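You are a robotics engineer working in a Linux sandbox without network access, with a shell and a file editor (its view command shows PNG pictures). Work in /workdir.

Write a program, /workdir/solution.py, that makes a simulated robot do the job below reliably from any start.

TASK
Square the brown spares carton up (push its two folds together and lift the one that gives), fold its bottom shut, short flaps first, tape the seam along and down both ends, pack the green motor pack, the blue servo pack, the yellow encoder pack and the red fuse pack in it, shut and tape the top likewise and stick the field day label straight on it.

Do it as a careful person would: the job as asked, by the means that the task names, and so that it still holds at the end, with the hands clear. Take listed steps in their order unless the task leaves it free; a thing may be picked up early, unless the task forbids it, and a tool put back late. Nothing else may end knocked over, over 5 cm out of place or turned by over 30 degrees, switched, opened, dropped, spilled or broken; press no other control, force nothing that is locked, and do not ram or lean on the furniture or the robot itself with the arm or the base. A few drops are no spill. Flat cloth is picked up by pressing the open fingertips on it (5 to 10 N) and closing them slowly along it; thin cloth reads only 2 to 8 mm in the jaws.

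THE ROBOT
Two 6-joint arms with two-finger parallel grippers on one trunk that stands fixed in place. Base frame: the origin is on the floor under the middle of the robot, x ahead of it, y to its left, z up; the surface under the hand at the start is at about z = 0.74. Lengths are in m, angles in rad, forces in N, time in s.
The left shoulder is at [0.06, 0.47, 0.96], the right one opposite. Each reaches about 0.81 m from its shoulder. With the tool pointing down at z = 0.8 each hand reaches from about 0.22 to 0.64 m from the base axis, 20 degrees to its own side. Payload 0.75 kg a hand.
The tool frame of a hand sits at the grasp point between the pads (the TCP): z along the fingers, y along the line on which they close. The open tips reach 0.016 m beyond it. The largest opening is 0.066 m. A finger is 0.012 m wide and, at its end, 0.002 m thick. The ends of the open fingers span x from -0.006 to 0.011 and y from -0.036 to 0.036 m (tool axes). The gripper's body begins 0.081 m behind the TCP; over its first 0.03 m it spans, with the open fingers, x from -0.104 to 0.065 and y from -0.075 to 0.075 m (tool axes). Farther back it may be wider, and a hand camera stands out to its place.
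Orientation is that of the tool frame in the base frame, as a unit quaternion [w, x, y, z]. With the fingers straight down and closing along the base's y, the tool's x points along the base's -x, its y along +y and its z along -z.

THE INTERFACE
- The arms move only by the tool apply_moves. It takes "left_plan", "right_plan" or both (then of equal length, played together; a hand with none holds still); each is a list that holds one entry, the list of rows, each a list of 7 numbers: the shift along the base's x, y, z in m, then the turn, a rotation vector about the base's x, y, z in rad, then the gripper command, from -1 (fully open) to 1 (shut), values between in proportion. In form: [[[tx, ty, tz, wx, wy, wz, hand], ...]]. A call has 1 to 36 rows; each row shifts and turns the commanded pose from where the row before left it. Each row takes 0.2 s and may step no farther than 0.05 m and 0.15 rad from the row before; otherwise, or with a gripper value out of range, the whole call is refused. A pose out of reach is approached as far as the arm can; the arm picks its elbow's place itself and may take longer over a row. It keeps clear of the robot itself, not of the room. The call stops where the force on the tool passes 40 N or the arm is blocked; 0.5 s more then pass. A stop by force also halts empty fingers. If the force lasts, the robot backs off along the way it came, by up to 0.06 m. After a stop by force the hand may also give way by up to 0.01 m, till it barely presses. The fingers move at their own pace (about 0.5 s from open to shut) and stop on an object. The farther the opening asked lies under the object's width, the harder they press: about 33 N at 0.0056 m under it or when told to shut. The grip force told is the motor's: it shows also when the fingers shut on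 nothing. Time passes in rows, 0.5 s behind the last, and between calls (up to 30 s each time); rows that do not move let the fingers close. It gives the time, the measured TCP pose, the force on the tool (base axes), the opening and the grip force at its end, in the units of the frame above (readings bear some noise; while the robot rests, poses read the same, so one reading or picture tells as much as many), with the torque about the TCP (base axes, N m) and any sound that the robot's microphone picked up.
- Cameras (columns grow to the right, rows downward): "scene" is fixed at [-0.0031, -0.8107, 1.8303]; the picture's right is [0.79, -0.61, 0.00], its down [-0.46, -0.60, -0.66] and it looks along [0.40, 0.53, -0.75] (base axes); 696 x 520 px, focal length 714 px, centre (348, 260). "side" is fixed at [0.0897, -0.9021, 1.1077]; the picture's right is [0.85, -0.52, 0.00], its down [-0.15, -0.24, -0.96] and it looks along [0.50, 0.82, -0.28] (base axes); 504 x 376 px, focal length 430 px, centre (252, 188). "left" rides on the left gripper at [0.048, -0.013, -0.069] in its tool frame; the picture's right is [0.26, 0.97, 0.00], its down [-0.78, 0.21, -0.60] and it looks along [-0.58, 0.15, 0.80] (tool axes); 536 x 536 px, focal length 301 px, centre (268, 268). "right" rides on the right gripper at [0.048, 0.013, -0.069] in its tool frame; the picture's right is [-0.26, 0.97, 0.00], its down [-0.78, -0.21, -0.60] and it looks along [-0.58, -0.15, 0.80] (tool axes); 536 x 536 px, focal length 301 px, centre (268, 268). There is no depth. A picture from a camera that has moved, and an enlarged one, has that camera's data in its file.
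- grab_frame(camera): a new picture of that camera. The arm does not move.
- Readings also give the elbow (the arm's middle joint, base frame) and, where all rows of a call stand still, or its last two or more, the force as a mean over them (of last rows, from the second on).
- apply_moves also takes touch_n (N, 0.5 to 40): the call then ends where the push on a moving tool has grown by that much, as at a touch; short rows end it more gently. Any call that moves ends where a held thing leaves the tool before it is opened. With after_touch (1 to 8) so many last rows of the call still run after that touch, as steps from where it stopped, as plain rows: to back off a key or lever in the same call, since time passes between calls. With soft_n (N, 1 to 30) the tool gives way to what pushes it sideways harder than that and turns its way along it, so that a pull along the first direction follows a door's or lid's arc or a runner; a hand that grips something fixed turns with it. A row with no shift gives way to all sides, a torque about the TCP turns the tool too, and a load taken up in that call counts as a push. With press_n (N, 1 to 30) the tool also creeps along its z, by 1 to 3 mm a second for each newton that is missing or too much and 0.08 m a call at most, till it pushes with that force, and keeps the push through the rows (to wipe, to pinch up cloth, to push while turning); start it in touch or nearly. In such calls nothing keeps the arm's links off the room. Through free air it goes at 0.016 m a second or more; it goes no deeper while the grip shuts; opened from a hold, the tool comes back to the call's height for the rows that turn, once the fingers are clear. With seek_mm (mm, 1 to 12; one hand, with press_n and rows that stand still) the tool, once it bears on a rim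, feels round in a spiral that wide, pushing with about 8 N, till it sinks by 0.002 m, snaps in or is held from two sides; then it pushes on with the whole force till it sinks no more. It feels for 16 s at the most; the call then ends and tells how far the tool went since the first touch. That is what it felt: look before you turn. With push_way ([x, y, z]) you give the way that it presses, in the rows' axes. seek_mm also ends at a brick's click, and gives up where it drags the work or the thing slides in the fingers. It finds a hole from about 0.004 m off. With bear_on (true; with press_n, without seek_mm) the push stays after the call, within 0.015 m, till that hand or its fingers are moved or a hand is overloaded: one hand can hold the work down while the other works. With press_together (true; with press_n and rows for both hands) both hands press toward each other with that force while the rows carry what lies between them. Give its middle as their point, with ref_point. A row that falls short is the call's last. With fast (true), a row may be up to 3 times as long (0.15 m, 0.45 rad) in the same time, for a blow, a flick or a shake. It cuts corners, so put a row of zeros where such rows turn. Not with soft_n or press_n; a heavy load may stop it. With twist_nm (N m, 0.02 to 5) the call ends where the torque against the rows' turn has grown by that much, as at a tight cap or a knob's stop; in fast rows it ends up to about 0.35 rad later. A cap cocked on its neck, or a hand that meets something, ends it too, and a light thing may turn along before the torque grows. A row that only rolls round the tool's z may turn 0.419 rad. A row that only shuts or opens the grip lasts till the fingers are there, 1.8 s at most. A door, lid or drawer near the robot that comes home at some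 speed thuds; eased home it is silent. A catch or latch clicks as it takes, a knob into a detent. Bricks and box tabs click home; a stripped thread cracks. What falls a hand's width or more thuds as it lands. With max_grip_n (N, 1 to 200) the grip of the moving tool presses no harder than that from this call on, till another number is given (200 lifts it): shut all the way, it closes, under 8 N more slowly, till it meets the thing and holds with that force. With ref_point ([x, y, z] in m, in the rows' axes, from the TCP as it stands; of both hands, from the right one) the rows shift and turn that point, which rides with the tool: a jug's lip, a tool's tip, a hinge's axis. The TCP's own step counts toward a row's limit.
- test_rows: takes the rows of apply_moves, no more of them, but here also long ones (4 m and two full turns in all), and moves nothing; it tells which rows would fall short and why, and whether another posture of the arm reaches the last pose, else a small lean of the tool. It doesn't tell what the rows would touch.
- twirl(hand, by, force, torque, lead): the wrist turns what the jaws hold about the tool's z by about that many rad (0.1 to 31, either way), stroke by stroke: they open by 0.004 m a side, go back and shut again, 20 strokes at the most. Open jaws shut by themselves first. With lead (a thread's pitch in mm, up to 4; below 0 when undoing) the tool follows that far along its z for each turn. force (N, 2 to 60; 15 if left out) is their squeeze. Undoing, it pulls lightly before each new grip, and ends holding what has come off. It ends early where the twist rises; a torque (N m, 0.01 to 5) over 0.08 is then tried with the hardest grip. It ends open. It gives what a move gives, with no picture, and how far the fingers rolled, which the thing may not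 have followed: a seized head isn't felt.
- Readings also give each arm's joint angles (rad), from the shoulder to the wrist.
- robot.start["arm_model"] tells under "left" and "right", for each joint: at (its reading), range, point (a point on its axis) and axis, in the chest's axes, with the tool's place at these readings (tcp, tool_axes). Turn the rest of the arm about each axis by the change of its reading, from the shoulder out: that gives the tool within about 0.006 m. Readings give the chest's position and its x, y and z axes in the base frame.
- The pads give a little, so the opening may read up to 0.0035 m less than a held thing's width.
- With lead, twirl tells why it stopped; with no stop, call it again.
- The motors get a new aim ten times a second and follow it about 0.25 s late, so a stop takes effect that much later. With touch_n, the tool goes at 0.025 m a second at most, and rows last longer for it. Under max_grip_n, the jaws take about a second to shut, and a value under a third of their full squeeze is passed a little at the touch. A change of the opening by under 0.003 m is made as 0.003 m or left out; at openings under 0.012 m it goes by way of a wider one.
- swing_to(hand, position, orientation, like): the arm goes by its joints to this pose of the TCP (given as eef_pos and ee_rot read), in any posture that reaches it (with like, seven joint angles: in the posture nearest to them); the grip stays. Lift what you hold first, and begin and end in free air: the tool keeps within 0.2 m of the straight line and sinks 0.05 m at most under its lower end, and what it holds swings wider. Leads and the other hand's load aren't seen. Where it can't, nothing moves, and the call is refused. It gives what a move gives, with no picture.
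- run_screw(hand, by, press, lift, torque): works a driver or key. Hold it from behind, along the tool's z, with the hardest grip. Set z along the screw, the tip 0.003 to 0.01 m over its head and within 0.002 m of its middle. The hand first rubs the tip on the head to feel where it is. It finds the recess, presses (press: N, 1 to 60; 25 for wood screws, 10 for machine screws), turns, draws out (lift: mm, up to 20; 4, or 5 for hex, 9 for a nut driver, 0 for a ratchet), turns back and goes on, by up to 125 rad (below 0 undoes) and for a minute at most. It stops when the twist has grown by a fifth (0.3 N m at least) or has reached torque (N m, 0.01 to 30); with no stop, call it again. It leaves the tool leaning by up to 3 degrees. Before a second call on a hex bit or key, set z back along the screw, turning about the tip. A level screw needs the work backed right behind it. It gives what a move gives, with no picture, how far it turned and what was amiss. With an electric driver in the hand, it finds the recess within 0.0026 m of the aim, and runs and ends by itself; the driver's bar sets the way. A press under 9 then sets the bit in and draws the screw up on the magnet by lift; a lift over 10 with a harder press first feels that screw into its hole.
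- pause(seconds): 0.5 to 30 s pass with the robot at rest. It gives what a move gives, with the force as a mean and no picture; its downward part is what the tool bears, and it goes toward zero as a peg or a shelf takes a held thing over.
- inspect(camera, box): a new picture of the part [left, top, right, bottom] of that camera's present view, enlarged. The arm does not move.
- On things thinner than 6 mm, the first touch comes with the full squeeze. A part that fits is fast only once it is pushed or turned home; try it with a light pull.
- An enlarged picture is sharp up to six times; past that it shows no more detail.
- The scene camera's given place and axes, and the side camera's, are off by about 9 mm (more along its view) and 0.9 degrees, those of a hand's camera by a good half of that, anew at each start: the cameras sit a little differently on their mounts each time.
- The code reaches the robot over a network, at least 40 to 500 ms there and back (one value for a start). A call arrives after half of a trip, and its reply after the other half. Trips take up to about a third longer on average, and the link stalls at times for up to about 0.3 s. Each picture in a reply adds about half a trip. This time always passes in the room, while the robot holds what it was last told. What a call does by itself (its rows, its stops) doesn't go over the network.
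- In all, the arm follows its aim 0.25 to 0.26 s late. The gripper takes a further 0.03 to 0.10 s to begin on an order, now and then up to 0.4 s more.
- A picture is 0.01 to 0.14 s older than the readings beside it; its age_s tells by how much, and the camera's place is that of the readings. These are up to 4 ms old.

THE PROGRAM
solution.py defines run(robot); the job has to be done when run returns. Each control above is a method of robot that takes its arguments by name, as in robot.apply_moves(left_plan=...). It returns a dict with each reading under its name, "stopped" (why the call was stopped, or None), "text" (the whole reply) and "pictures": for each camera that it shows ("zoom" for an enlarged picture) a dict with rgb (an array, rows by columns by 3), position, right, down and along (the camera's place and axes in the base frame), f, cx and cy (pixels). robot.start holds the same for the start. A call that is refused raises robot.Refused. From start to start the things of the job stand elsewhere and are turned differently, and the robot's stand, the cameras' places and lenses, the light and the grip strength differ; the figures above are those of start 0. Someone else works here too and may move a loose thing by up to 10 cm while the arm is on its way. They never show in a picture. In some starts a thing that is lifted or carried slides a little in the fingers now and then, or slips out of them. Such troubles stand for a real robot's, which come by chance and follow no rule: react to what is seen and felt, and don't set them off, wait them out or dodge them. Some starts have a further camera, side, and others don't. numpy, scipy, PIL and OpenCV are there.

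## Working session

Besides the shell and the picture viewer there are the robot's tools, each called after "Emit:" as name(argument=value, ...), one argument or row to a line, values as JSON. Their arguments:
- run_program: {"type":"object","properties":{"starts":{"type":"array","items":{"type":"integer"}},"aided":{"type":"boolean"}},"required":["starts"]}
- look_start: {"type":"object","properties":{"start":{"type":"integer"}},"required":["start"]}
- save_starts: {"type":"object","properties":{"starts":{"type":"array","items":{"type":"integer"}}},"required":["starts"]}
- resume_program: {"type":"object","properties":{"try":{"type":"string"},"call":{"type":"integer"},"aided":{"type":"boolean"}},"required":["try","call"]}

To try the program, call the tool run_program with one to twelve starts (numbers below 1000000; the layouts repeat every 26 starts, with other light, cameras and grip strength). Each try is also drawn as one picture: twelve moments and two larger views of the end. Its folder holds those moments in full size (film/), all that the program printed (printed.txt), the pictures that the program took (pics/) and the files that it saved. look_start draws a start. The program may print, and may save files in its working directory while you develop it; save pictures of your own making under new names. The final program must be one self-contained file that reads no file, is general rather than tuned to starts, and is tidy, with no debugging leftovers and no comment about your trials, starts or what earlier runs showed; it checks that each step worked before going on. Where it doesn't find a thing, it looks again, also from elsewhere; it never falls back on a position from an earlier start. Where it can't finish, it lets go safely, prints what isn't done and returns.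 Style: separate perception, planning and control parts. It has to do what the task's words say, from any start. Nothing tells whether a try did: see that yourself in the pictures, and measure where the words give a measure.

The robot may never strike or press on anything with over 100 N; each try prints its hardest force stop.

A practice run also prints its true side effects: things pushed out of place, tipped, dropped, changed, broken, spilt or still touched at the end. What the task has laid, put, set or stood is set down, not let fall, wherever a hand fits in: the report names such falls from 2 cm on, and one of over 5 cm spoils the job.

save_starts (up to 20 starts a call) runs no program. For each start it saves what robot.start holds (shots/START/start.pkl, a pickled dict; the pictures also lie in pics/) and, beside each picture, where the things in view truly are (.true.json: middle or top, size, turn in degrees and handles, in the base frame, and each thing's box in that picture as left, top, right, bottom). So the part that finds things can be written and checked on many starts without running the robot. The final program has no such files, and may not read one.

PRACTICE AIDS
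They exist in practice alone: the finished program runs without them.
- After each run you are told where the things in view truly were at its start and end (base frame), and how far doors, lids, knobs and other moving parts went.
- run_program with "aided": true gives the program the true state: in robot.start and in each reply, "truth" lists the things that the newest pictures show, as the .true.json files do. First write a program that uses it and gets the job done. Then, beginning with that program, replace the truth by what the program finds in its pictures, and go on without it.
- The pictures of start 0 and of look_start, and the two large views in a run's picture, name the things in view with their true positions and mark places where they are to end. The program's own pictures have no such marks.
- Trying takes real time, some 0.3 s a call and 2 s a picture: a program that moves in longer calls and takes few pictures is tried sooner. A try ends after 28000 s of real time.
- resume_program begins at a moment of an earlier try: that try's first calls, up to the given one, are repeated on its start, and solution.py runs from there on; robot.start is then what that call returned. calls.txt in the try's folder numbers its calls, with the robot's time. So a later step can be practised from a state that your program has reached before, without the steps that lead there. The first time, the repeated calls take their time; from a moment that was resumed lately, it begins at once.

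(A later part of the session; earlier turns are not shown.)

```bash
cd /workdir; cat src/b_things.py src/y_dev.py exp/full.py
```

```text
# ======================================================================
# The things of the job
# ======================================================================

TABLE = 0.74


class Block:
    """A box with its middle at a pose."""

    SIGNS = np.array(list(itertools.product((-0.5, 0.5), repeat=3)))

    def __init__(self, pose, size):
        self.pose, self.size = pose, np.array(size, float)

    @classmethod
    def spanning(cls, frame, *ranges):
        return cls(frame * Pose(np.mean(ranges, 1)), np.ptp(ranges, 1))

    def corners(self):
        return self.pose(self.SIGNS * self.size)

    def blocks(self):
        return [self]

    def pieces(self):
        return [self.corners()]

    def surface(self):
        """Points all over its faces."""
        steps = np.stack(np.meshgrid(*(np.linspace(-0.5, 0.5, 2 + int(s / 0.035)) for s in self.size)), -1)
        return self.pose(steps[np.abs(steps).max(-1) == 0.5] * self.size)

    def spun(self, quarters):
        """The same box, with its frame turned about z."""
        return Block(self.pose * flat_pose(0, 0, 0, quarters * math.pi / 2), self.size[[quarters % 2, 1 - quarters % 2, 2]])

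    def distance(self, points):
        """How far points are outside the box; negative inside."""
        beyond = np.abs(self.pose.inv()(points)) - self.size / 2
        return np.linalg.norm(np.maximum(beyond, 0), axis=-1) + np.minimum(beyond.max(-1), 0)


def standing_on(level, size, x, y, yaw):
    return Block(flat_pose(x, y, level + size[2] / 2, yaw), size)


def drum(frame, x, y, radius, low, high):
    """Points round an upright cylinder."""
    return frame([vec(x, y, z) + radius * heading(k * math.pi / 12) for k in range(24) for z in (low, high)])


PACKS = {"green": (0.096, 0.042, 0.040), "blue": (0.062, 0.046, 0.034),
         "yellow": (0.054, 0.048, 0.038), "red": (0.066, 0.038, 0.024)}

# The carton: its walls between the creases, and its flaps. The short flaps hinge a little nearer the middle.
LONG, SHORT, TALL, FLAP, BOARD = 0.22, 0.15, 0.102, 0.075, 0.0035
INSET = 0.004
FLAT = 0.03  # the angle of the short walls as it comes
END, SIDE = LONG / 2 + BOARD, SHORT / 2 + BOARD  # from the standing carton's middle to its outer faces


class Sleeve:
    """The lying carton, with its short walls raised by an angle.

    Its frame is on the table under the long wall that lies on it: x runs to the fold that lifts, y to the top end.
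    """

    def __init__(self, frame, angle=FLAT):
        self.frame, self.angle = frame, angle
        self.rise = SHORT * vec(math.cos(angle), 0, math.sin(angle))
        self.middle = frame * Pose(X * self.rise[0] / 2)

    @classmethod
    def flat(cls, x, y, yaw):
        return cls(flat_pose(x, y, TABLE, yaw) * Pose(-X * SHORT / 2))

    def pieces(self):
        """The corners of its walls and of its flaps."""
        half = LONG / 2 + BOARD * math.sin(self.angle)
        return [self.frame([vec(x, y, z) + k * self.rise for x in (-length, length) for y in (-width, width)
                            for z in (0, 2 * BOARD + 0.001) for k in (0, 1)])
                for length, width in ((half, TALL / 2), (half - 0.003, TALL / 2 + FLAP - 0.001))]

    def blocks(self):
        across = (-TALL / 2 - FLAP, TALL / 2 + FLAP)
        return ([Block.spanning(self.frame * Pose(k * self.rise), (-END, END), across, (0, 2 * BOARD)) for k in (0, 1)]
                + [Block.spanning(self.frame * Pose((x, 0, BOARD), turn(Y, -self.angle)), (0, SHORT), across, (-BOARD, BOARD))
                   for x in (-LONG / 2, LONG / 2)])


class Carton:
    """The standing carton. Its frame is on the table under its middle: x across the seam, y along it.

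    The upper flaps' angles (0 upright, a quarter turn shut) are those at +y, -y, +x and -x.
    """

    def __init__(self, frame, inverted, flaps):
        self.frame, self.inverted, self.flaps = frame, inverted, np.array(flaps, float)
        self.hinge = TALL + (FLAP if inverted else BOARD / 2)
        self.top = self.hinge + BOARD / 2

    def moved(self, frame):
        return Carton(frame, self.inverted, self.flaps)

    def folded(self, *degrees):
        return Carton(self.frame, self.inverted, np.radians(degrees))

    def blocks(self):
        parts = [Block.spanning(self.frame, (-SIDE, SIDE), (-END, END), (0, self.hinge))]
        for k, angle in enumerate(self.flaps):
            reach, width, height = (END, SHORT, self.hinge - INSET) if k < 2 else (SIDE, LONG, self.hinge)
            hinge = (self.frame * flat_pose(0, 0, height, rad((90, -90, 0, 180)[k]))
                     * Pose((reach - BOARD / 2, 0, 0), turn(Y, -angle)))
            parts.append(Block.spanning(hinge, (-BOARD / 2, BOARD / 2), (-width / 2, width / 2), (0, FLAP)))
        return parts

    def pieces(self):
        return [block.corners() for block in self.blocks()]


# The tape gun in its own frame, as it lies: x from the handle to the roller, z up along the roll's axis.
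GUN_LEVEL = 0.029
GUN_WEIGHT, GUN_BALANCE = 4.5, vec(0.025, 0.005, 0)
GUN_HUB = vec(0.0345, 0.008, 0)
GUN_ROLLER, ROLLER_RADIUS = vec(0.1415, -0.0505, 0), 0.012


class Gun:
    def __init__(self, frame):
        self.frame = frame
        self.handle = Block.spanning(frame, (-0.153, -0.027), (-0.0265, -0.008), (-0.017, 0.017))

    def roll(self):
        return drum(self.frame, *GUN_HUB[:2], 0.054, -0.024, 0.024)

    def blocks(self):
        return [self.handle, Block.spanning(self.frame, (-0.03, 0.088), (-0.046, 0.062), (-0.029, 0.029)),
                Block.spanning(self.frame, (0.08, 0.154), (-0.063, -0.02), (-0.029, 0.029))]

    def pieces(self):
        """Its red parts."""
        return [drum(self.frame, *GUN_HUB[:2], 0.0365, 0.026, 0.027), self.handle.corners()]


# The label in its own frame: x runs from its free end to the end that sticks on the feeder.
LABEL = (0.093, 0.062, 0.0)
FEEDER_HEIGHT = 0.075


class Feeder:
    def __init__(self, frame):
        self.frame = frame  # that of the label which it offers

    def blocks(self):
        return [Block.spanning(self.frame, (-0.022, 0.096), (-0.045, 0.045), (-FEEDER_HEIGHT, 0)),
                Block.spanning(self.frame, (-LABEL[0] / 2, 0), (-LABEL[1] / 2, LABEL[1] / 2), (-0.035, 0))]

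    def pieces(self):
        return [Block(self.frame, LABEL).corners()]


# Each thing has blocks, which cover it, and convex pieces, which show in its colour.
COLOURS = {**{name: name for name in PACKS}, "carton": "brown", "gun": "red", "feeder": "white"}
TITLES = {**{name: name + " pack" for name in PACKS}, "carton": "carton", "gun": "tape gun", "feeder": "label"}


def middle(thing):
    return np.concatenate(thing.pieces()).mean(0)


# ---------------------------------------------------------------- development helpers
import pickle, json, os, glob, io, time, traceback
np.set_printoptions(precision=3, suppress=True, linewidth=170)
_G = globals()


class _P(pickle.Pickler):
    def persistent_id(self, o):
        if isinstance(o, type) and _G.get(o.__name__) is o and o.__module__ == Pose.__module__: return o.__name__
        if isinstance(o, Tap): return '@robot'


def dumps(o):
    b = io.BytesIO(); _P(b).dump(o); return b.getvalue()


def loads(b, robot=None):
    class U(pickle.Unpickler):
        def persistent_load(self, k): return robot if k == '@robot' else _G[k]
    return U(io.BytesIO(b)).load()


class Tap:
    """Wraps the robot; logs every call and keeps the newest truth."""
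    def __init__(self, robot):
        self._r = robot; self.start = robot.start; self.Refused = robot.Refused
        self.truth = {}; self.n = 0; self.k = 0; self.job = None; self.last = robot.start; self.log = open('log.txt', 'w')
        self._take(robot.start)
    def _take(self, r):
        self.fresh = set()
        for t in r.get('truth') or []:
            k = t['name'].replace('brown spares ', ''); self.truth[k] = t; self.fresh.add(k)
        if 'left_eef_pos' in r: self.last = r
    def say(self, *a):
        self.log.write('# ' + ' '.join(str(x) for x in a) + '\n'); self.log.flush()
    def __getattr__(self, name):
        f = getattr(self._r, name)
        def call(**k):
            try: r = f(**k)
            except self.Refused as e:
                self.say('REFUSED', name, e); raise
            self.n += 1; self._take(r)
            o = {a: b for a, b in k.items() if not a.endswith('_plan') and a not in ('position', 'orientation', 'like')}
            n = [(a[0], len(b[0])) for a, b in k.items() if a.endswith('_plan')]
            who = [f.name for f in traceback.extract_stack()[:-1] if f.name not in ('play', 'go', 'run', '<module>', 'call', 'wrapped')][-3:]
            s = '%d %s %s%s t=%s %s' % (self.n, name[:5], n or '', o or '', self.last.get('time_s'), '/'.join(who))
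            if r.get('stopped'): s += ' STOP=' + str(r['stopped'])
            if 'left_eef_pos' in r and name != 'grab_frame':
                for h in SIDES:
                    if self.job and (h + '_plan' in k or k.get('hand') == h or name == 'pause'):
                        a = self.job.rig[h]; q = np.array(r[h + '_joint angles'])[a.model.used] + a.offsets; m = a.model.chain(q)[0]
                        s += ' |%s p%s e%s f%s g%.0f' % (h[0], m.p, ((m.p - a.aim.p) * 1000).round().astype(int), np.round(r[h + '_ft_force']).astype(int), 1000 * r[h + '_finger_gap'])
                extra = [l for l in r['text'].split('\n') if not l.startswith(('time_s', 'left_', 'right_', 'chest', 'truth', 'left joints', 'right joints', 'stops so far')) and l.strip()]
                if extra: s += ' || ' + '; '.join(extra)[:400]
            self.log.write(s + '\n'); self.log.flush()
            return r
        return call


def snap(tap, name, cam='scene', centre=None, size=0.5):
    """Saves a picture, enlarged about a point if one is given."""
    if centre is None:
        p = tap.grab_frame(camera=cam)['pictures'][cam]
    else:
        c = tap.cams[cam]; d = np.array(centre) - c['position']; z = d @ c['along']
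        u, v = c['cx'] + c['f'] * (d @ c['right']) / z, c['cy'] + c['f'] * (d @ c['down']) / z
        W, H = 2 * c['cx'], 2 * c['cy']; w = min(W, c['f'] * size / z) / 2; h = w * H / W
        u = min(max(u, w), W - w); v = min(max(v, h), H - h)
        p = tap.inspect(camera=cam, box=[int(u - w), int(v - h), int(u + w), int(v + h)])['pictures']['zoom']
    im = np.ascontiguousarray(p['rgb'][..., ::-1]); im = (255 * (im / 255.) ** 0.75).astype(np.uint8)
    cv2.putText(im, name, (5, 20), 0, 0.7, (0, 255, 255), 2)
    cv2.imwrite('s_%03d_%s.png' % (tap.n, name), im)
    return p


fp = lambda F: '(%.3f %.3f %.1f)' % (*F.p[:2], math.degrees(F.yaw))


def describe(t):
    if isinstance(t, Sleeve): return 'sleeve%s %.0f' % (fp(t.frame), math.degrees(t.angle))
    if isinstance(t, Carton): return 'carton%s %s %s' % (fp(t.frame), 'inv' if t.inverted else 'up', np.degrees(t.flaps).round())
    if isinstance(t, Block): return 'block%s h%.3f' % (fp(t.pose), t.size[2])
    return 'None' if t is None else fp(t.frame)


def true_carton(tap):
    T = tap.truth; s = ''
    if 'carton inside' in tap.fresh: s += ' in %s y%s t%s' % (T['carton inside']['top'], T['carton inside']['yaw'], T['carton inside'].get('tilt'))
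    for k in sorted(T):
        if 'now' in T[k] and k in tap.fresh: s += ' %s=%d' % (''.join(w[0] for w in k.split()[1:3]), T[k]['now'])
    return s


def gunstate(job, tap, tag=''):
    """In-hand error of the gun from truth."""
    a = job.rig['right']; tap.grab_frame(camera='right'); t = tap.truth['red tape gun']; G = a.pose * job.in_hand[1].grip.inv()
    c, h = G.inv()(np.array(t['centre'])), G.inv()(np.array(t['handles'][0])); d = c - h
    tap.say(tag, 'gun c', (c * 1000).round(), 'pitch %.1f pry %.1f' % (math.degrees(math.atan2(d[2], d[0])), math.degrees(math.atan2(d[1], d[0]) - math.atan2(0.0173, 0.0937))), '' if 'red tape gun' in tap.fresh else 'stale')


def ends(job, tap):
    """Close pictures of both ends of the carton."""
    c = job.carton
    for side in SIDES:
        way = SIGN[side] * c.frame.R[:, 1]; target = c.frame((0, SIGN[side] * END, c.top - 0.02))
        opts = [(0.01 * abs(sl - 55) + 0.005 * abs(a), Move({side: [watching(target, turn(Z, rad(a)) @ way, 0.24, sl)]}, MAX_GAP)) for sl in (35, 45, 55, 65) for a in (0, 20, -20, 40, -40)]
        job.hands.begin(choose(opts, job.planner.margins, 'look')); snap(tap, 'end', side)


def after(job, name, extra):
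    """Runs extra() after each call of a Job method."""
    f = getattr(Job, name)
    def g(self, *a):
        r = f(self, *a); extra(); return r
    setattr(Job, name, g)


def dev_run(robot, until=None, hook=None, state=None):
    tap = Tap(robot); first = 0
    if isinstance(state, dict): state = state[int(os.getcwd().split('start')[-1])]
    if state:
        fn, = glob.glob('/workdir/runs/%s_start*/state_*_%s.pkl' % tuple(state.split(':'))) if '_' not in state else glob.glob('/workdir/runs/%s/state_*_%s.pkl' % tuple(state.split(':')))
        first, job, tap.cams, tap.n, truth, last = loads(open(fn, 'rb').read(), tap); tap.truth = {**truth, **tap.truth}; tap.last = last
    else:
        tap.cams = {c: {k: v for k, v in p.items() if k != 'rgb'} for c, p in robot.start['pictures'].items()}; job = Job(tap)
    tap.job = job; _G['TAP'] = tap

    def logged(name):
        f = _G[name]
        def wrapped(sights, *a):
            t0 = time.process_time(); r = f(sights, *a)
            tap.say(name, a[0] if a and isinstance(a[0], str) else '', describe(r) if not isinstance(r, Pose) else (r.p, np.degrees(to_rotvec(r.R))), '%.1fs' % (time.process_time() - t0),
                    ('TRUE' + true_carton(tap)) if 'carton' in name or 'sleeve' in name else '')
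            if len(sights) < 8: open('f_%03d_%s.pkl' % (tap.n, name), 'wb').write(dumps(([(s.view, job.eyes.gains[s.view.camera]) for s in sights], a, r)))
            return r
        _G[name] = wrapped
    for name in [n for n in _G if n.startswith('find_')]: logged(name)
    init = Trouble.__init__
    def trouble(self, *a):
        Exception.__init__(self, *a)
        if 'choose' not in [f.name for f in traceback.extract_stack()[-2:]]: tap.say('TROUBLE', *a)
    Trouble.__init__ = trouble
    now = [first]
    def dump():
        last = {k: v for k, v in tap.last.items() if k in ('time_s',)}
        open('state_%02d_%d.pkl' % (now[0], tap.n), 'wb').write(dumps((now[0], job, tap.cams, tap.n, tap.truth, last)))
    approach = Job.approach
    def dumping(self, *a):
        if not glob.glob('state_*_%d.pkl' % tap.n): dump()
        return approach(self, *a)
    Job.approach = dumping
    if hook and hook(job, tap): return job
    for i, (words, step) in enumerate(job.steps()):
        if i < first: continue
        now[0] = i
        for f in glob.glob('state_*_%d.pkl' % tap.n): os.remove(f)
        dump()
        if i == until: print('until', tap.n, tap.last['time_s']); return job
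        tap.say('STEP', i, words, tap.n)
        if not job.attempt(words, step): print('FAILED at', i, tap.n); return job
    print('done', tap.n, tap.last['time_s'])
    return job
def hook(job,tap):
    after(job,'meet',lambda: tap.say('met',describe(job.carton),job.rig['right'].force))
    for n in ('bend','finish','carry'): after(job,n,lambda: snap(tap,'c','scene',job.carton.frame((0,0,0.1)),0.5))
    f=Scout.look_at_end
    def g(self,side):
        s=f(self,side); cv2.imwrite('s_%03d_end.png'%tap.n,s.view.rgb[...,::-1]); return s
    Scout.look_at_end=g
    r=Job.recover; n=[0]
    def rec(self):
        snap(tap,'fail','scene'); n[0]+=1
        if n[0]>5: raise SystemExit
        r(self)
    Job.recover=rec
def run(robot):
    try: dev_run(robot, hook=hook)
    except SystemExit: pass
```

```bash
cd /workdir; cat src/d_see.py
```

```text
# ======================================================================
# Perception: colours and shapes
# ======================================================================

MAT_COLOUR = vec(112, 140, 139)

# Hue (degrees), its tolerance and the least saturation, in the plane of log(red/green) and log(blue/green).
HUES = {"green": (214, 16, 0.33), "blue": (132, 26, 0.27), "yellow": (275, 12, 0.45), "red": (353, 24, 0.38),
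        "brown": (299, 30, 0.17), "orange": (295, 16, 0.62), "mat": (183, 24, 0.09)}


def ramp(values, width):
    return np.clip(0.5 + values / width, 0, 1)


def white_balance(views):
    """The gains that give the mat its usual colour in these pictures of one camera."""
    pixels = np.concatenate([view.rgb[::4, ::4][view.clear[::4, ::4] > 0] for view in views]) + 2.0
    red, blue = np.log(pixels[:, [0, 2]] / pixels[:, [1]]).T
    mat = (np.abs(red + 0.23) < 0.14) & (np.abs(blue) < 0.15) & (pixels[:, 1] > 70)
    return MAT_COLOUR / np.median(pixels[mat], 0) if mat.sum() > 200 else np.ones(3)


class Sight:
    """A placed picture, read as how far each pixel is of each colour. Only the maps that were used last are kept."""

    def __init__(self, view, gains):
        self.view, self.gains = view, gains.astype(np.float32)

    @functools.lru_cache(10)
    def tones(self):
        """Each pixel's hue, saturation and light."""
        rgb = (cv2.GaussianBlur(self.view.rgb.astype(np.float32), (0, 0), 0.7) + 2) * self.gains
        red, blue = np.log(rgb[..., 0] / rgb[..., 1]), np.log(rgb[..., 2] / rgb[..., 1])
        return np.degrees(np.arctan2(blue, red)), np.hypot(red, blue), rgb.max(2) / float(MAT_COLOUR.max())

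    @property
    def saturation(self):
        return self.tones()[1]

    @property
    def light(self):
        return self.tones()[2]

    @functools.lru_cache(20)
    def colour(self, name):
        hues, saturation, light = self.tones()
        if name == "white":
            share = ramp(0.16 - saturation, 0.06) * ramp(light - 1.25, 0.2)
        elif name == "bench":
            share = ramp(0.07 - saturation, 0.03) * ramp(0.3 - np.abs(light - 1.0), 0.1)
        else:
            hue, tolerance, least = HUES[name]
            share = (ramp(tolerance - np.abs(wrap(hues - hue, 360)), 8) * ramp(saturation - least, least / 2)
                     * ramp(light - 0.2, 0.1))
            if name == "mat":
                share *= ramp(0.42 - saturation, 0.06) * ramp(light - 0.4, 0.1)
        return (share * self.view.clear).astype(np.float32)

    @functools.lru_cache(32)
    def evidence(self, name):
        """From 1 where a thing of this colour shows, to -1 where the table does. Print on it counts half."""
        own, mat = self.colour(name), self.colour("mat")
        if name == "white":
            own = cv2.morphologyEx(own, cv2.MORPH_CLOSE, np.ones((9, 9)))
        elif name in PACKS:
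            own = np.maximum(own, 0.5 * enclosed(own > 0.5) * (1 - mat))
        against = np.maximum(np.maximum(mat, 0.5 * self.colour("bench")), 0.25)
        signed = (own - against * np.clip(1 - 2 * own, 0, 1) ** 0.5) * self.view.clear
        return cv2.GaussianBlur(signed.astype(np.float32), (0, 0), 1.3)


def enclosed(mask):
    """The convex hulls of a mask's patches."""
    hulls = np.zeros(mask.shape, np.uint8)
    joined = cv2.morphologyEx(mask.astype(np.uint8), cv2.MORPH_CLOSE, np.ones((5, 5)))
    for outline in cv2.findContours(joined, cv2.RETR_EXTERNAL, cv2.CHAIN_APPROX_SIMPLE)[0]:
        cv2.fillConvexPoly(hulls, cv2.convexHull(outline), 1)
    return hulls


def silhouette(view, pieces):
    """What convex pieces cover in a picture: the slices of their window and a mask of it."""
    local = [view.pose.inv()(points) for points in pieces]
    outlines = [view.centre + view.f * p[:, :2] / np.maximum(p[:, 2:], 0.004) for p in local if p[:, 2].max() > 0.01]
    every = np.concatenate(outlines or [np.zeros((1, 2))])
    low, high = (np.clip(corner, 0, view.clear.shape[::-1]).astype(int) for corner in (every.min(0), every.max(0) + 2))
    mask = np.zeros((high - low)[::-1], np.uint8)
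    if mask.size:
        for outline in outlines:
            cv2.fillConvexPoly(mask, cv2.convexHull(((outline - low) * 16).astype(np.int32)), 1, shift=4)
    return (slice(low[1], high[1]), slice(low[0], high[0])), mask


def covered(sights, pieces, image):
    """The sum over all pictures of image(sight) within the pieces' silhouette."""
    total = 0.0
    for sight in sights:
        window, mask = silhouette(sight.view, pieces)
        if mask.size:
            total += float(np.einsum("ij,ij->", image(sight)[window], mask))
    return total


def share(sights, pieces, image):
    """The mean of image(sight) over the pieces' silhouettes."""
    return covered(sights, pieces, image) / max(covered(sights, pieces, lambda s: s.view.clear.astype(np.float32)), 50)


def best_sights(sights, pieces, count):
    """The pictures that show most of the pieces."""
    areas = [covered([sight], pieces, lambda s: s.view.clear.astype(np.float32)) for sight in sights]
    return [sights[k] for k in np.argsort(areas)[::-1][:count] if areas[k] > 100]


def climb(score, start, steps, halvings=5):
    """Pattern search for the values with the best score."""
    best, steps = np.array(start, float), np.array(steps, float)
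    top = score(best)
    for _ in range(halvings + 1):
        for _ in range(12):
            before = best
            for step in np.diag(steps):
                for trial in (best + step, best - step):
                    if (value := score(trial)) > top:
                        best, top = trial, value
                        break
            if best is before:
                break
            if (value := score(2 * best - before)) > top:
                best, top = 2 * best - before, value
        steps = steps / 2
    return best


def fit_shape(sights, colour, shape, start, steps, count=6):
    """The values for which shape(values), a list of convex pieces, covers the colour best; and how well (0 to 1)."""
    sights = best_sights(sights, shape(start), count)
    values = climb(lambda v: covered(sights, shape(v), lambda s: s.evidence(colour)), start, steps)
    return values, share(sights, shape(values), lambda s: s.evidence(colour))


# The part of the table that the arms can reach, as a frame and its half sizes.
WORK_AREA = flat_pose(0.48, -0.1, TABLE, 0), 0.28, 0.75


def seen_from_above(sights, points, image):
    """The mean of image(sight) at points over the pictures that show them, and the number of those."""
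    total, count = np.zeros(points.shape[:2]), np.zeros(points.shape[:2])
    for sight in sights:
        view = sight.view
        way = view.pose.p - points
        shown = view.sample(points, view.clear) * (way[..., 2] > 0.3 * np.linalg.norm(way, axis=2))
        shown = shown * (way @ view.pose.R[:, 2] < 0)
        total += shown * view.sample(points, image(sight))
        count += shown
    return total / np.maximum(count, 1), count


def likely_places(sights, colour, size, height, count=3, step=0.004):
    """Where a rectangle of this colour may lie at a height over the table: the best (x, y, yaw)."""
    area, half_x, half_y = WORK_AREA
    points = grid(area.shifted(Z * height), half_x, half_y, step)
    mean, shown = seen_from_above(sights, points, lambda s: s.evidence(colour))
    mean = (mean * shown / (shown + 0.5)).astype(np.float32)
    near = np.minimum(*(np.hypot(points[..., 0] - 0.06, points[..., 1] - y) for y in (0.47, -0.47))) < 0.76
    half = step * round((norm(size[:2]) / 2 + 0.015) / step)
    cells = grid(Pose(), half, half, step)
    yaws, scores = np.radians(np.arange(-90, 90, 7.5)), []
    for yaw in yaws:
        distance = Block(flat_pose(0, 0, 0, yaw), (size[0], size[1], 1)).distance(cells)
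        inside, ring = distance < 0, (distance > 0.005) & (distance < 0.015)
        scores.append(cv2.filter2D(mean, -1, inside / inside.sum())
                      - 0.7 * cv2.filter2D(np.maximum(mean, 0), -1, ring / ring.sum()))
    score, turned, places = np.max(scores, 0) * near * (points[..., 0] < 0.7), np.argmax(scores, 0), []
    while len(places) < count and score.max() > 0.1:
        cell = np.unravel_index(score.argmax(), score.shape)
        places.append((*points[cell][:2], yaws[turned[cell]]))
        score[np.linalg.norm(points - points[cell], axis=2) < 0.7 * size[0]] = 0
    return places


# ======================================================================
# Perception: the things. Each finder returns None where the pictures don't show its thing.
# ======================================================================


def find_pack(sights, name):
    """The pack as a block on the table, on whichever face it lies; the block's x is its longer side."""
    a, b, c = PACKS[name]
    found = []
    for place in likely_places(sights, name, (a, b), c / 2, 5):
        near = best_sights(sights, [standing_on(TABLE, (a, b, c), *place).corners()], 5)
        fits = []
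        for (size, favour), spun in itertools.product((((a, b, c), 1.0), ((a, c, b), 0.92), ((b, c, a), 0.9)), range(4)):
            values, _ = fit_shape(near, name, lambda v: [standing_on(TABLE, size, *v).corners()],
                                  place + Z * spun * math.pi / 4, (0.006, 0.006, 0.15))
            block = standing_on(TABLE, size, *values)
            fits.append((favour * covered(near, [block.corners()], lambda s: s.evidence(name)), block))
        block = max(fits, key=lambda fit: fit[0])[1]
        quality = share(near, [block.corners()], lambda s: s.evidence(name))
        printed = share(near, [block.corners()], lambda s: s.view.clear * ramp(0.3 - s.saturation, 0.1)
                        * ramp(s.light - 0.6, 0.2) * (1 - s.colour("mat")))
        if quality > 0.3 and printed > 0.1:
            found.append((quality, block))
    return max(found, key=lambda fit: fit[0])[1] if found else None


def find_flat_carton(sights):
    """The flat carton. The slits between its upper flaps tell which way round it lies."""
    def fitted(start):
        return fit_shape(sights, "brown", lambda v: Sleeve.flat(*v).pieces(), start, (0.008, 0.008, 0.06), 8)

    for place in likely_places(sights, "brown", (LONG + SHORT, TALL + 2 * FLAP), 0.005, 2, 0.008):
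        values, quality = fitted(place)
        if quality > 0.7:
            values = min((values, values + Z * math.pi), key=lambda v: slit_light(sights, Sleeve.flat(*v).frame))
            return Sleeve.flat(*fitted(values)[0])
    return None


def slit_light(sights, frame):
    darkest = []
    for y in (-0.09, 0.09):
        points = grid(frame * Pose((SHORT - LONG / 2, y, 0.01)), 0.012, 0.02, 0.001)
        mean, shown = seen_from_above(sights, points, lambda s: s.light)
        if shown.min() > 0:
            darkest.append(mean.mean(0).min() / np.median(mean))
    return min(darkest, default=1.0)


def find_sleeve(sights, guess):
    """The lying carton near a guess."""
    def sleeve(v):
        angle = float(np.clip(v[3], FLAT, rad(135)))
        return Sleeve(flat_pose(*v[:2], TABLE, v[2]) * Pose(-X * SHORT / 2 * math.cos(angle)), angle)

    starts = [Sleeve(guess.frame, angle) for angle in (FLAT, rad(35), rad(88))]
    fits = [fit_shape(sights, "brown", lambda v: sleeve(v).pieces(), (*start.middle.p[:2], start.frame.yaw, start.angle),
                      (0.012, 0.012, 0.08, 0.15)) for start in starts]
    values, quality = max(fits, key=lambda fit: covered(sights, sleeve(fit[0]).pieces(), lambda s: s.evidence("brown")))
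    return sleeve(values) if quality > 0.6 else None


def find_carton(sights, guess):
    """The standing carton near a guess. Flaps that its outline doesn't show keep about their guessed angles."""
    def carton(v):
        return Carton(flat_pose(*v[:2], TABLE, v[2]), guess.inverted, np.minimum(v[3:], math.pi / 2))

    def fitted(start):
        return fit_shape(sights, "brown", lambda v: carton(v).pieces(), start, (0.012, 0.012, 0.08) + (0.15,) * 4)

    def score(v):
        return covered(sights, carton(v).pieces(), lambda s: s.evidence("brown"))

    sights = best_sights(sights, guess.pieces(), 6)
    values, quality = fitted((*guess.frame.p[:2], guess.frame.yaw, *guess.flaps))
    for flap in np.eye(7)[3:]:
        trial = max((values + flap * (rad(angle) - values) for angle in range(-90, 91, 20)), key=score)
        if score(trial) > 1.01 * score(values):
            values, quality = fitted(trial)
    return carton(values) if quality > 0.6 else None


def find_gun(sights):
    """The lying tape gun, from its red hub and handle."""
    def gun(v):
        return Gun(flat_pose(*v[:2], TABLE + GUN_LEVEL, v[2]) * Pose(-GUN_HUB))

    found = []
    for x, y, _ in likely_places(sights, "red", (0.065, 0.065), GUN_LEVEL + 0.026, 4):
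        roll = [drum(Pose((x, y, TABLE)), 0, 0, 0.054, 0, 0.054)]
        near = best_sights(sights, roll, 6)
        if share(near, roll, lambda s: s.colour("orange")) > 0.25:
            yaw = max(np.radians(range(0, 360, 6)),
                      key=lambda yaw: covered(near, gun((x, y, yaw)).pieces(), lambda s: s.colour("red")))
            found.append(fit_shape(near, "red", lambda v: gun(v).pieces(), (x, y, yaw), (0.004, 0.004, 0.05)))
    values, quality = max(found, key=lambda fit: fit[1], default=(None, 0))
    return gun(values) if quality > 0.45 else None


def find_held_gun(sights, guess):
    """The tape gun in the hand near a guess. It can tip and slide only along the faces that the jaws hold."""
    def gun(v):
        return Gun(guess.frame * Pose((v[0], 0, v[1]), turn(Y, v[2])))

    def score(v):
        return (covered(sights, gun(v).pieces(), lambda s: s.evidence("red"))
                + covered(sights, [gun(v).roll()], lambda s: s.evidence("orange")))

    found = gun(max((climb(score, (0, 0, tip), (0.004, 0.004, 0.03)) for tip in (-0.12, 0, 0.12)), key=score))
    return found if share(sights, found.pieces(), lambda s: s.colour("red")) > 0.25 else None


def find_feeder(sights):
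    """The feeder with its label; its dark top shows beyond the label's stuck end."""
    level = TABLE + FEEDER_HEIGHT
    found = []
    for place in likely_places(sights, "white", LABEL, FEEDER_HEIGHT, 5):
        (x, y, yaw), quality = fit_shape(sights, "white", lambda v: [standing_on(level, LABEL, *v).corners()], place,
                                         (0.004, 0.004, 0.08))
        for frame in (flat_pose(x, y, level, yaw + k) for k in (0, math.pi)):
            beyond = grid(frame * Pose((0.068, 0, 0)), 0.012, 0.025, 0.004)
            dark = seen_from_above(sights, beyond, lambda s: ramp(0.7 - s.light, 0.2))[0].mean()
            if quality > 0.45 and dark > 0.6:
                found.append((quality + dark, Feeder(frame)))
    return max(found, key=lambda fit: fit[0])[1] if found else None


def tape_shown(sight, carton, side):
    """Whether tape, which is of a fuller colour than the card beside it, covers one half of the seam and its end."""
    stations = [(y, 0) for y in (0.01, 0.04, 0.07, 0.1)] + [(END, -0.015), (END, -0.03)]
    points = carton.frame([[(x, SIGN[side] * y, carton.top + z) for x in (-0.056, -0.048, -0.006, 0.006, 0.048, 0.056)]
                           for y, z in stations])
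    fullness = sight.view.sample(points, cv2.blur(sight.saturation, (5, 5)))
    fullness[sight.view.sample(points, sight.view.clear) == 0] = np.nan
    return bool((np.fmin(*fullness[:, 2:4].T) - np.fmin.reduce(fullness[:, [0, 1, 4, 5]], 1) > 0.15).all())


def shown_in_place(sights, colour, thing):
    """Whether the pictures show a thing where it is taken to be, and no better anywhere near by."""
    pivot = Pose(middle(thing))
    pieces = [pivot.inv()(piece) for piece in thing.pieces()]

    def shape(v):
        return [(pivot * flat_pose(*v[:2], 0, v[2]))(piece) for piece in pieces]

    near = best_sights(sights, thing.pieces(), 3)
    best = fit_shape(near, colour, shape, (0, 0, 0), (0.02, 0.02, 0.1))[1]
    return share(near, thing.pieces(), lambda s: s.evidence(colour)) > max(0.3, best - 0.12)


def table_edge(sights):
    """The x of the table's front edge."""
    points = grid(flat_pose(0.32, -0.1, TABLE, 0), 0.14, 0.35, 0.002)
    mat = seen_from_above(sights, points, lambda s: s.colour("mat"))[0] > 0.3
    return float(np.percentile(points[0, mat.argmax(1), 0][mat.any(1)], 30))


def clutter(sights, edge, known, step=0.01):
    """Points that fill whatever stands on the table besides the known blocks: the room that no picture sees through."""
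    area, half_x, half_y = WORK_AREA
    ground = grid(area, half_x, half_y, step / 2)
    bare = seen_from_above(sights, ground, lambda s: np.maximum(s.colour("mat"), s.colour("bench")))[0]
    taken = (bare < 0.3) & (ground[..., 0] > edge + 0.012)
    for block in known:
        level = np.dstack([ground[..., :2], np.full(taken.shape, block.pose.p[2])])
        taken &= block.distance(level) > 0.012 + 0.3 * block.size[2]
    taken = cv2.morphologyEx(taken.astype(np.uint8), cv2.MORPH_OPEN, np.ones((2, 2)))

    @functools.cache
    def clear_through(sight):
        """How sure it is that the table shows, in per cent."""
        pixels = np.dstack(np.meshgrid(*map(np.arange, sight.light.shape[::-1])))
        cells = (sight.view.on_level(pixels, TABLE) - ground[0, 0])[..., :2] * (1, -1) / (step / 2)
        behind = cv2.remap(bare, cells.astype(np.float32), None, cv2.INTER_NEAREST) > 0.5
        return (100 * (sight.colour("mat") > 0.85) + 30 * sight.colour("bench") * behind).astype(np.uint8)

    columns, points = ground[::2, ::2][taken[::2, ::2] > 0][None], []
    for height in np.arange(0, 0.28, step):
        if columns.size:
            points.append(columns[0] + Z * height)
            through, count = seen_from_above(sights, columns + Z * (height + step), clear_through)
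            columns = columns[:, (count * through)[0] < 80]
    return np.concatenate(points or [np.zeros((1, 3))])
```

```bash
cd /workdir; cat lg.sh; for s in 0 1 2 3 4 5 6 7 9; do echo "== $s"; grep -n "fold_short/bend/pause\|bend/pause" runs/085_start$s/log.txt | head -1 | cut -c1-220;  grep -A12 "bend/pause" runs/085_start$s/log.txt | grep find_carton | head -1 | cut -c1-220; done; cat src/a_geom.py | sed -n 90,248p
```

```text
#!/bin/bash
# lg.sh run_start first last : compact log between call numbers
awk -v a=${2:-0} -v b=${3:-99999} '/^[0-9]/{n=$1} n>=a && n<=b' /workdir/runs/$1/log.txt | grep -v "grab_" | grep -v "${4:-travel/swing}" | sed -E "s/ apply \[[^]]*\]//; s/ +/ /g; s/\[ /[/g; s/ \]/]/g; s/([^0-9])0\.([0-9])/\1.\2/g; s/ t=([0-9]+)\.[0-9]/ \1s/; s/the commanded pose is now the measured one//; s/\(the readings are from after the stop\)//" | cut -c1-${W:-200}
== 0
223:199 pause {'seconds': 10} t=322.4 g/bend/pause |l p[ 0.362 -0.093  0.902] e[16  4  4] f[ 10 -11   4] g40 |r p[ 0.445 -0.248  0.921] e[-1 12 23] f[-4  7 26] g40
# find_carton  carton(0.397 -0.176 33.2) inv [90. 90.  1.  1.] 0.1s TRUE in [0.392, -0.173, 0.911] y-58.0 tNone bb=0 bw=91 fb=0 ft=0 lb=89 lt=0 lw=88 rb=78 rw=88
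== 1
227:201 pause {'seconds': 10} t=344.5 g/bend/pause |l p[ 0.374 -0.081  0.904] e[8 3 6] f[ 7 -8  4] g40 |r p[ 0.484 -0.233  0.918] e[ 4  1 20] f[-2  5 20] g40
# find_carton  carton(0.422 -0.156 38.7) inv [90. 90. -1.  2.] 0.1s TRUE in [0.419, -0.151, 0.911] y-51.0 tNone bb=0 bt=0 bw=92 fb=0 lb=94 lt=0 lw=87 rb=94 rw=87
== 2
206:184 pause {'seconds': 10} t=316.5 g/bend/pause |l p[ 0.356 -0.095  0.907] e[8 4 9] f[ 6 -9  7] g40 |r p[ 0.449 -0.253  0.921] e[ 4  8 23] f[-2  6 25] g40
# find_carton  carton(0.397 -0.179 32.6) inv [ 90.  90.   0. -16.] 0.2s TRUE in [0.388, -0.172, 0.911] y-59.0 tNone bb=0 bt=-1 bw=92 fb=0 lb=89 lt=0 lw=87 rb=83 rw=87
== 3
293:262 pause {'seconds': 10} t=415.4 g/bend/pause |l p[ 0.35  -0.095  0.903] e[-1  1  5] f[ 4 -8  8] g40 |r p[ 0.442 -0.254  0.901] e[-4  6  2] f[-5  8  2] g40
# find_carton  carton(0.398 -0.176 32.0) inv [90. 90. -1. -3.] 0.1s TRUE in [0.403, -0.172, 0.911] y-58.0 tNone bb=0 bt=0 bw=91 fb=0 lb=91 lt=0 lw=89 rb=94 rw=89
== 4
285:256 pause {'seconds': 10} t=486.6 g/bend/pause |l p[ 0.366 -0.094  0.908] e[ 9  2 10] f[ 6 -8  6] g40 |r p[ 0.461 -0.25   0.919] e[ 5  9 21] f[-3  8 16] g41
# find_carton  carton(0.406 -0.175 31.4) inv [90. 90. -2. -3.] 0.1s TRUE in [0.399, -0.172, 0.911] y-60.0 tNone bb=-1 bt=1 bw=91 fb=0 lb=89 lt=0 lw=88 rb=93 rw=88
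== 5
266:238 pause {'seconds': 10} t=474.1 g/bend/pause |l p[ 0.362 -0.094  0.904] e[16  5  6] f[  8 -10   5] g39 |r p[ 0.447 -0.252  0.921] e[ 1  9 23] f[-3  7 27] g40
# find_carton  carton(0.392 -0.182 35.2) inv [90. 90. -1.  0.] 0.1s TRUE in [0.389, -0.176, 0.911] y-56.0 tNone bb=0 bw=92 fb=1 ft=1 lb=88 lt=0 lw=87 rb=84 rw=87
== 6
253:227 pause {'seconds': 10} t=383.5 g/bend/pause |l p[ 0.354 -0.096  0.906] e[11  3  8] f[ 4 -6  7] g40 |r p[ 0.444 -0.256  0.917] e[ 5  6 19] f[-3  7 16] g41
# find_carton  carton(0.389 -0.177 30.6) inv [90. 90. -1. -2.] 0.1s TRUE in [0.381, -0.169, 0.911] y-59.0 tNone bb=-1 bt=0 bw=92 fb=0 lb=98 lt=0 lw=87 rb=98 rw=87
== 7
233:206 pause {'seconds': 10} t=360.5 g/bend/pause |l p[ 0.357 -0.096  0.906] e[10  3  8] f[ 5 -8  4] g40 |r p[ 0.447 -0.256  0.922] e[ 2  5 23] f[-3  6 27] g40
# find_carton  carton(0.394 -0.178 34.6) inv [ 90.  90.  -2. -17.] 0.2s TRUE in [0.389, -0.176, 0.911] y-57.0 tNone bb=-1 bw=92 fb=1 ft=0 lb=94 lt=0 lw=87 rb=95 rw=87
== 9
266:239 pause {'seconds': 10} t=383.9 g/bend/pause |l p[ 0.347 -0.097  0.909] e[ 8  2 11] f[ 4 -8  3] g39 |r p[ 0.445 -0.257  0.924] e[ 6  3 25] f[-2  5 31] g40
# find_carton  carton(0.388 -0.177 33.2) inv [90. 90. -2. -3.] 0.1s TRUE in [0.384, -0.177, 0.911] y-58.0 tNone bb=0 bt=0 bw=92 fb=0 lb=89 lt=0 lw=87 rb=87 rw=87
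        return Pose(self.p + self.R @ other.p, self.R @ other.R)

    def __call__(self, points):
        return np.asarray(points, float) @ self.R.T + self.p

    def inv(self):
        return Pose(-self.R.T @ self.p, self.R.T)

    def shifted(self, d):
        return Pose(self.p + d, self.R, self.load)

    def pushing(self, force, point=None):
        arm = np.zeros(3) if point is None else point - self.p
        return Pose(self.p, self.R, self.load + vec(*force, *cross(arm, force)))

    def slack(self):
        return Pose(self.p, self.R)

    def turned(self, R, about=None):
        about = self.p if about is None else about
        return Pose(about + R @ (self.p - about), R @ self.R)

    def toward(self, other, s):
        w = to_rotvec(other.R @ self.R.T)
        return Pose(self.p + s * (other.p - self.p), from_rotvec(s * w) @ self.R,
                    self.load + s * (other.load - self.load))

    def gap(self, other):
        return norm(other.p - self.p), norm(to_rotvec(other.R @ self.R.T))

    @property
    def yaw(self):
        return bearing(self.R[:, 0])


def flat_pose(x, y, z, yaw):
    return Pose((x, y, z), turn(Z, yaw))


def along(path, step=0.03, angle=0.25):
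    """Near poses along the straight lines between a path's waypoints."""
    poses = [path[0]]
    for a, b in zip(path, path[1:]):
        count = 1 + int(max(np.divide(a.gap(b), (step, angle))))
        poses += [a.toward(b, k / count) for k in range(1, count)] + [b]
    return poses


# How the soft joints behave, from the shoulder to the wrist.
JOINT_STIFFNESS = vec(75, 190, 150, 44, 42, 10)  # N m/rad
JOINT_FRICTION = vec(2.5, 11, 8, 3.5, 4, 4) / 1000  # rad that a moving joint trails by
JOINT_SAG = vec(0, 2.7, 2.7, 10, 6, 2) / 1000  # rad for each N m of the arm's own weight


class ArmModel:
    """Kinematics of one arm, from the joint axes that the robot reports."""

    def __init__(self, model, chest):
        used = [i for i, a in enumerate(model["axis"]) if norm(a) > 0.5]
        self.used = used
        self.at = np.array(model["at"])[used]
        self.ranges = self.limits = np.array(model["range"])[used]
        self.points = np.array(model["point"])[used] + chest
        self.axes = np.array([unit(model["axis"][i]) for i in used])
        axes = np.array(model["tool_axes"]).T
        self.tool = Pose(np.array(model["tcp"]) + chest, axes_zy(axes[:, 2], axes[:, 1]))
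        self.shoulder = self.points[1]
        self.upper = norm(self.points[2] - self.points[1])
        self.fore = norm(self.points[4] - self.points[2])
        self.hand = norm(self.tool.p - self.points[4])
        self.zero, points, axes = self.chain(np.zeros(6))
        self.senses = np.sign(axes[[0, 3, 5], 2]).tolist()
        rise = points[2] - self.shoulder
        self.crook = math.atan2(rise[0], rise[2])

    def chain(self, q):
        """The tool's pose, a point on each joint's axis, and the axes."""
        move, points, axes = Pose(), [], []
        for point, axis, change in zip(self.points, self.axes, q - self.at):
            points.append(move(point))
            axes.append(move.R @ axis)
            R = from_rotvec(axis * change)
            move = move * Pose(point - R @ point, R)
        return move * self.tool, np.array(points), np.array(axes)

    def solve(self, pose):
        """Both wrist postures that reach the pose with the elbow up; limits are not applied."""
        d = pose.p - self.hand * pose.R[:, 2] - self.shoulder
        reach = norm(d)
        if not 0.1 < reach < self.upper + self.fore - 1e-4:
            return []
        lift = math.acos((self.upper ** 2 + reach ** 2 - self.fore ** 2) / (2 * self.upper * reach))
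        drop = math.acos((self.fore ** 2 + reach ** 2 - self.upper ** 2) / (2 * self.fore * reach))
        slope, swing = math.asin(d[2] / reach), bearing(d)
        q2 = math.pi / 2 - self.crook - slope - lift
        q3 = math.pi / 2 - (slope - drop) - q2
        rest = (turn(Z, swing) @ turn(Y, q2 + q3)).T @ pose.R @ self.zero.R.T
        bend = math.acos(min(1.0, max(-1.0, rest[2, 2])))
        first, last = math.atan2(rest[1, 2], rest[0, 2]), math.atan2(rest[2, 1], -rest[2, 0])
        s1, s4, s6 = self.senses
        return [vec(s1 * swing, q2, q3, s4 * wrap(first + flip), sign * bend, s6 * wrap(last + flip))
                for flip, sign in ((0.0, 1), (math.pi, -1))]

    def elbows(self, wrists):
        """Where the elbow is for each of these places of the wrist."""
        reach = np.linalg.norm(wrists - self.shoulder, axis=1, keepdims=True)
        way = (wrists - self.shoulder) / reach
        up = (Z - way * way[:, 2:]) / np.sqrt(1 - way[:, 2:] ** 2)
        ahead = (self.upper ** 2 + reach ** 2 - self.fore ** 2) / (2 * reach)
        return self.shoulder + ahead * way + np.sqrt(np.maximum(self.upper ** 2 - ahead ** 2, 0)) * up

    def room(self, q):
        """How far (rad) the nearest joint is from its limit."""
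        return float(min((q - self.limits[:, 0]).min(), (self.limits[:, 1] - q).min()))

    def follow(self, poses, q):
        """Joint angles along a run of near poses, starting from q; None where one is out of reach."""
        track = []
        for pose in poses:
            options = [q + wrap(s - q) for s in self.solve(pose)]
            if not options:
                return None
            q = min(options, key=lambda s: np.abs(s - q).max())
            track.append(q)
        return np.array(track)

    @staticmethod
    def stops(a, b):
        """The joint angles on the way between two postures. A wrist that has to bend the other way does so by itself."""
        if a[4] * b[4] > 0:
            return np.array([a, b])
        stops = np.array([a, *[np.add(a, np.subtract(b, a) * a[4] / (a[4] - b[4]))] * 2, b])
        stops[1:3, 4] = np.copysign(0.22, (a[4], b[4]))
        return stops

    def rate(self, path, now=None):
        """The best wrist posture for a path: its margin (1 is ample, under 0 fails) and its first joint angles."""
        slack = self.upper + self.fore - max(norm(p.p - self.hand * p.R[:, 2] - self.shoulder) for p in path)
        if slack < 0.005:
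            return -1.0 + slack, None
        poses, best = along(path, 0.05), (False, -1.0, None)
        for first in self.solve(poses[0]):
            track = self.follow(poses, first)
            if track is not None:
                margin = min((self.room(track) - 0.05) / 0.2, (np.abs(track[:, 4]).min() - 0.1) / 0.2,
                             (slack - 0.005) / 0.025)
                kept = now is not None and margin > 0.3 and now[4] * first[4] > 0
                best = max(best, (kept, margin, first), key=lambda option: option[:2])
        return best[1:]

    def give(self, q, load):
        """How far beyond q the joints have to aim to bear the arm's weight and exert the load."""
        tool, points, axes = self.chain(q)
        weight = np.zeros(6)
        for mass, centre, n in ((0.8, points[1:3].mean(0), 2), (0.75, points[[2, 4]].mean(0), 3),
                                (0.75, points[4] + 0.09 * tool.R[:, 2], 6)):
            weight[:n] += (np.cross(centre - points[:n], -9.81 * mass * Z) * axes[:n]).sum(1)
        torque = ((np.cross(tool.p - points, load[:3]) + load[3:]) * axes).sum(1)
        return torque / JOINT_STIFFNESS - JOINT_SAG * weight
```

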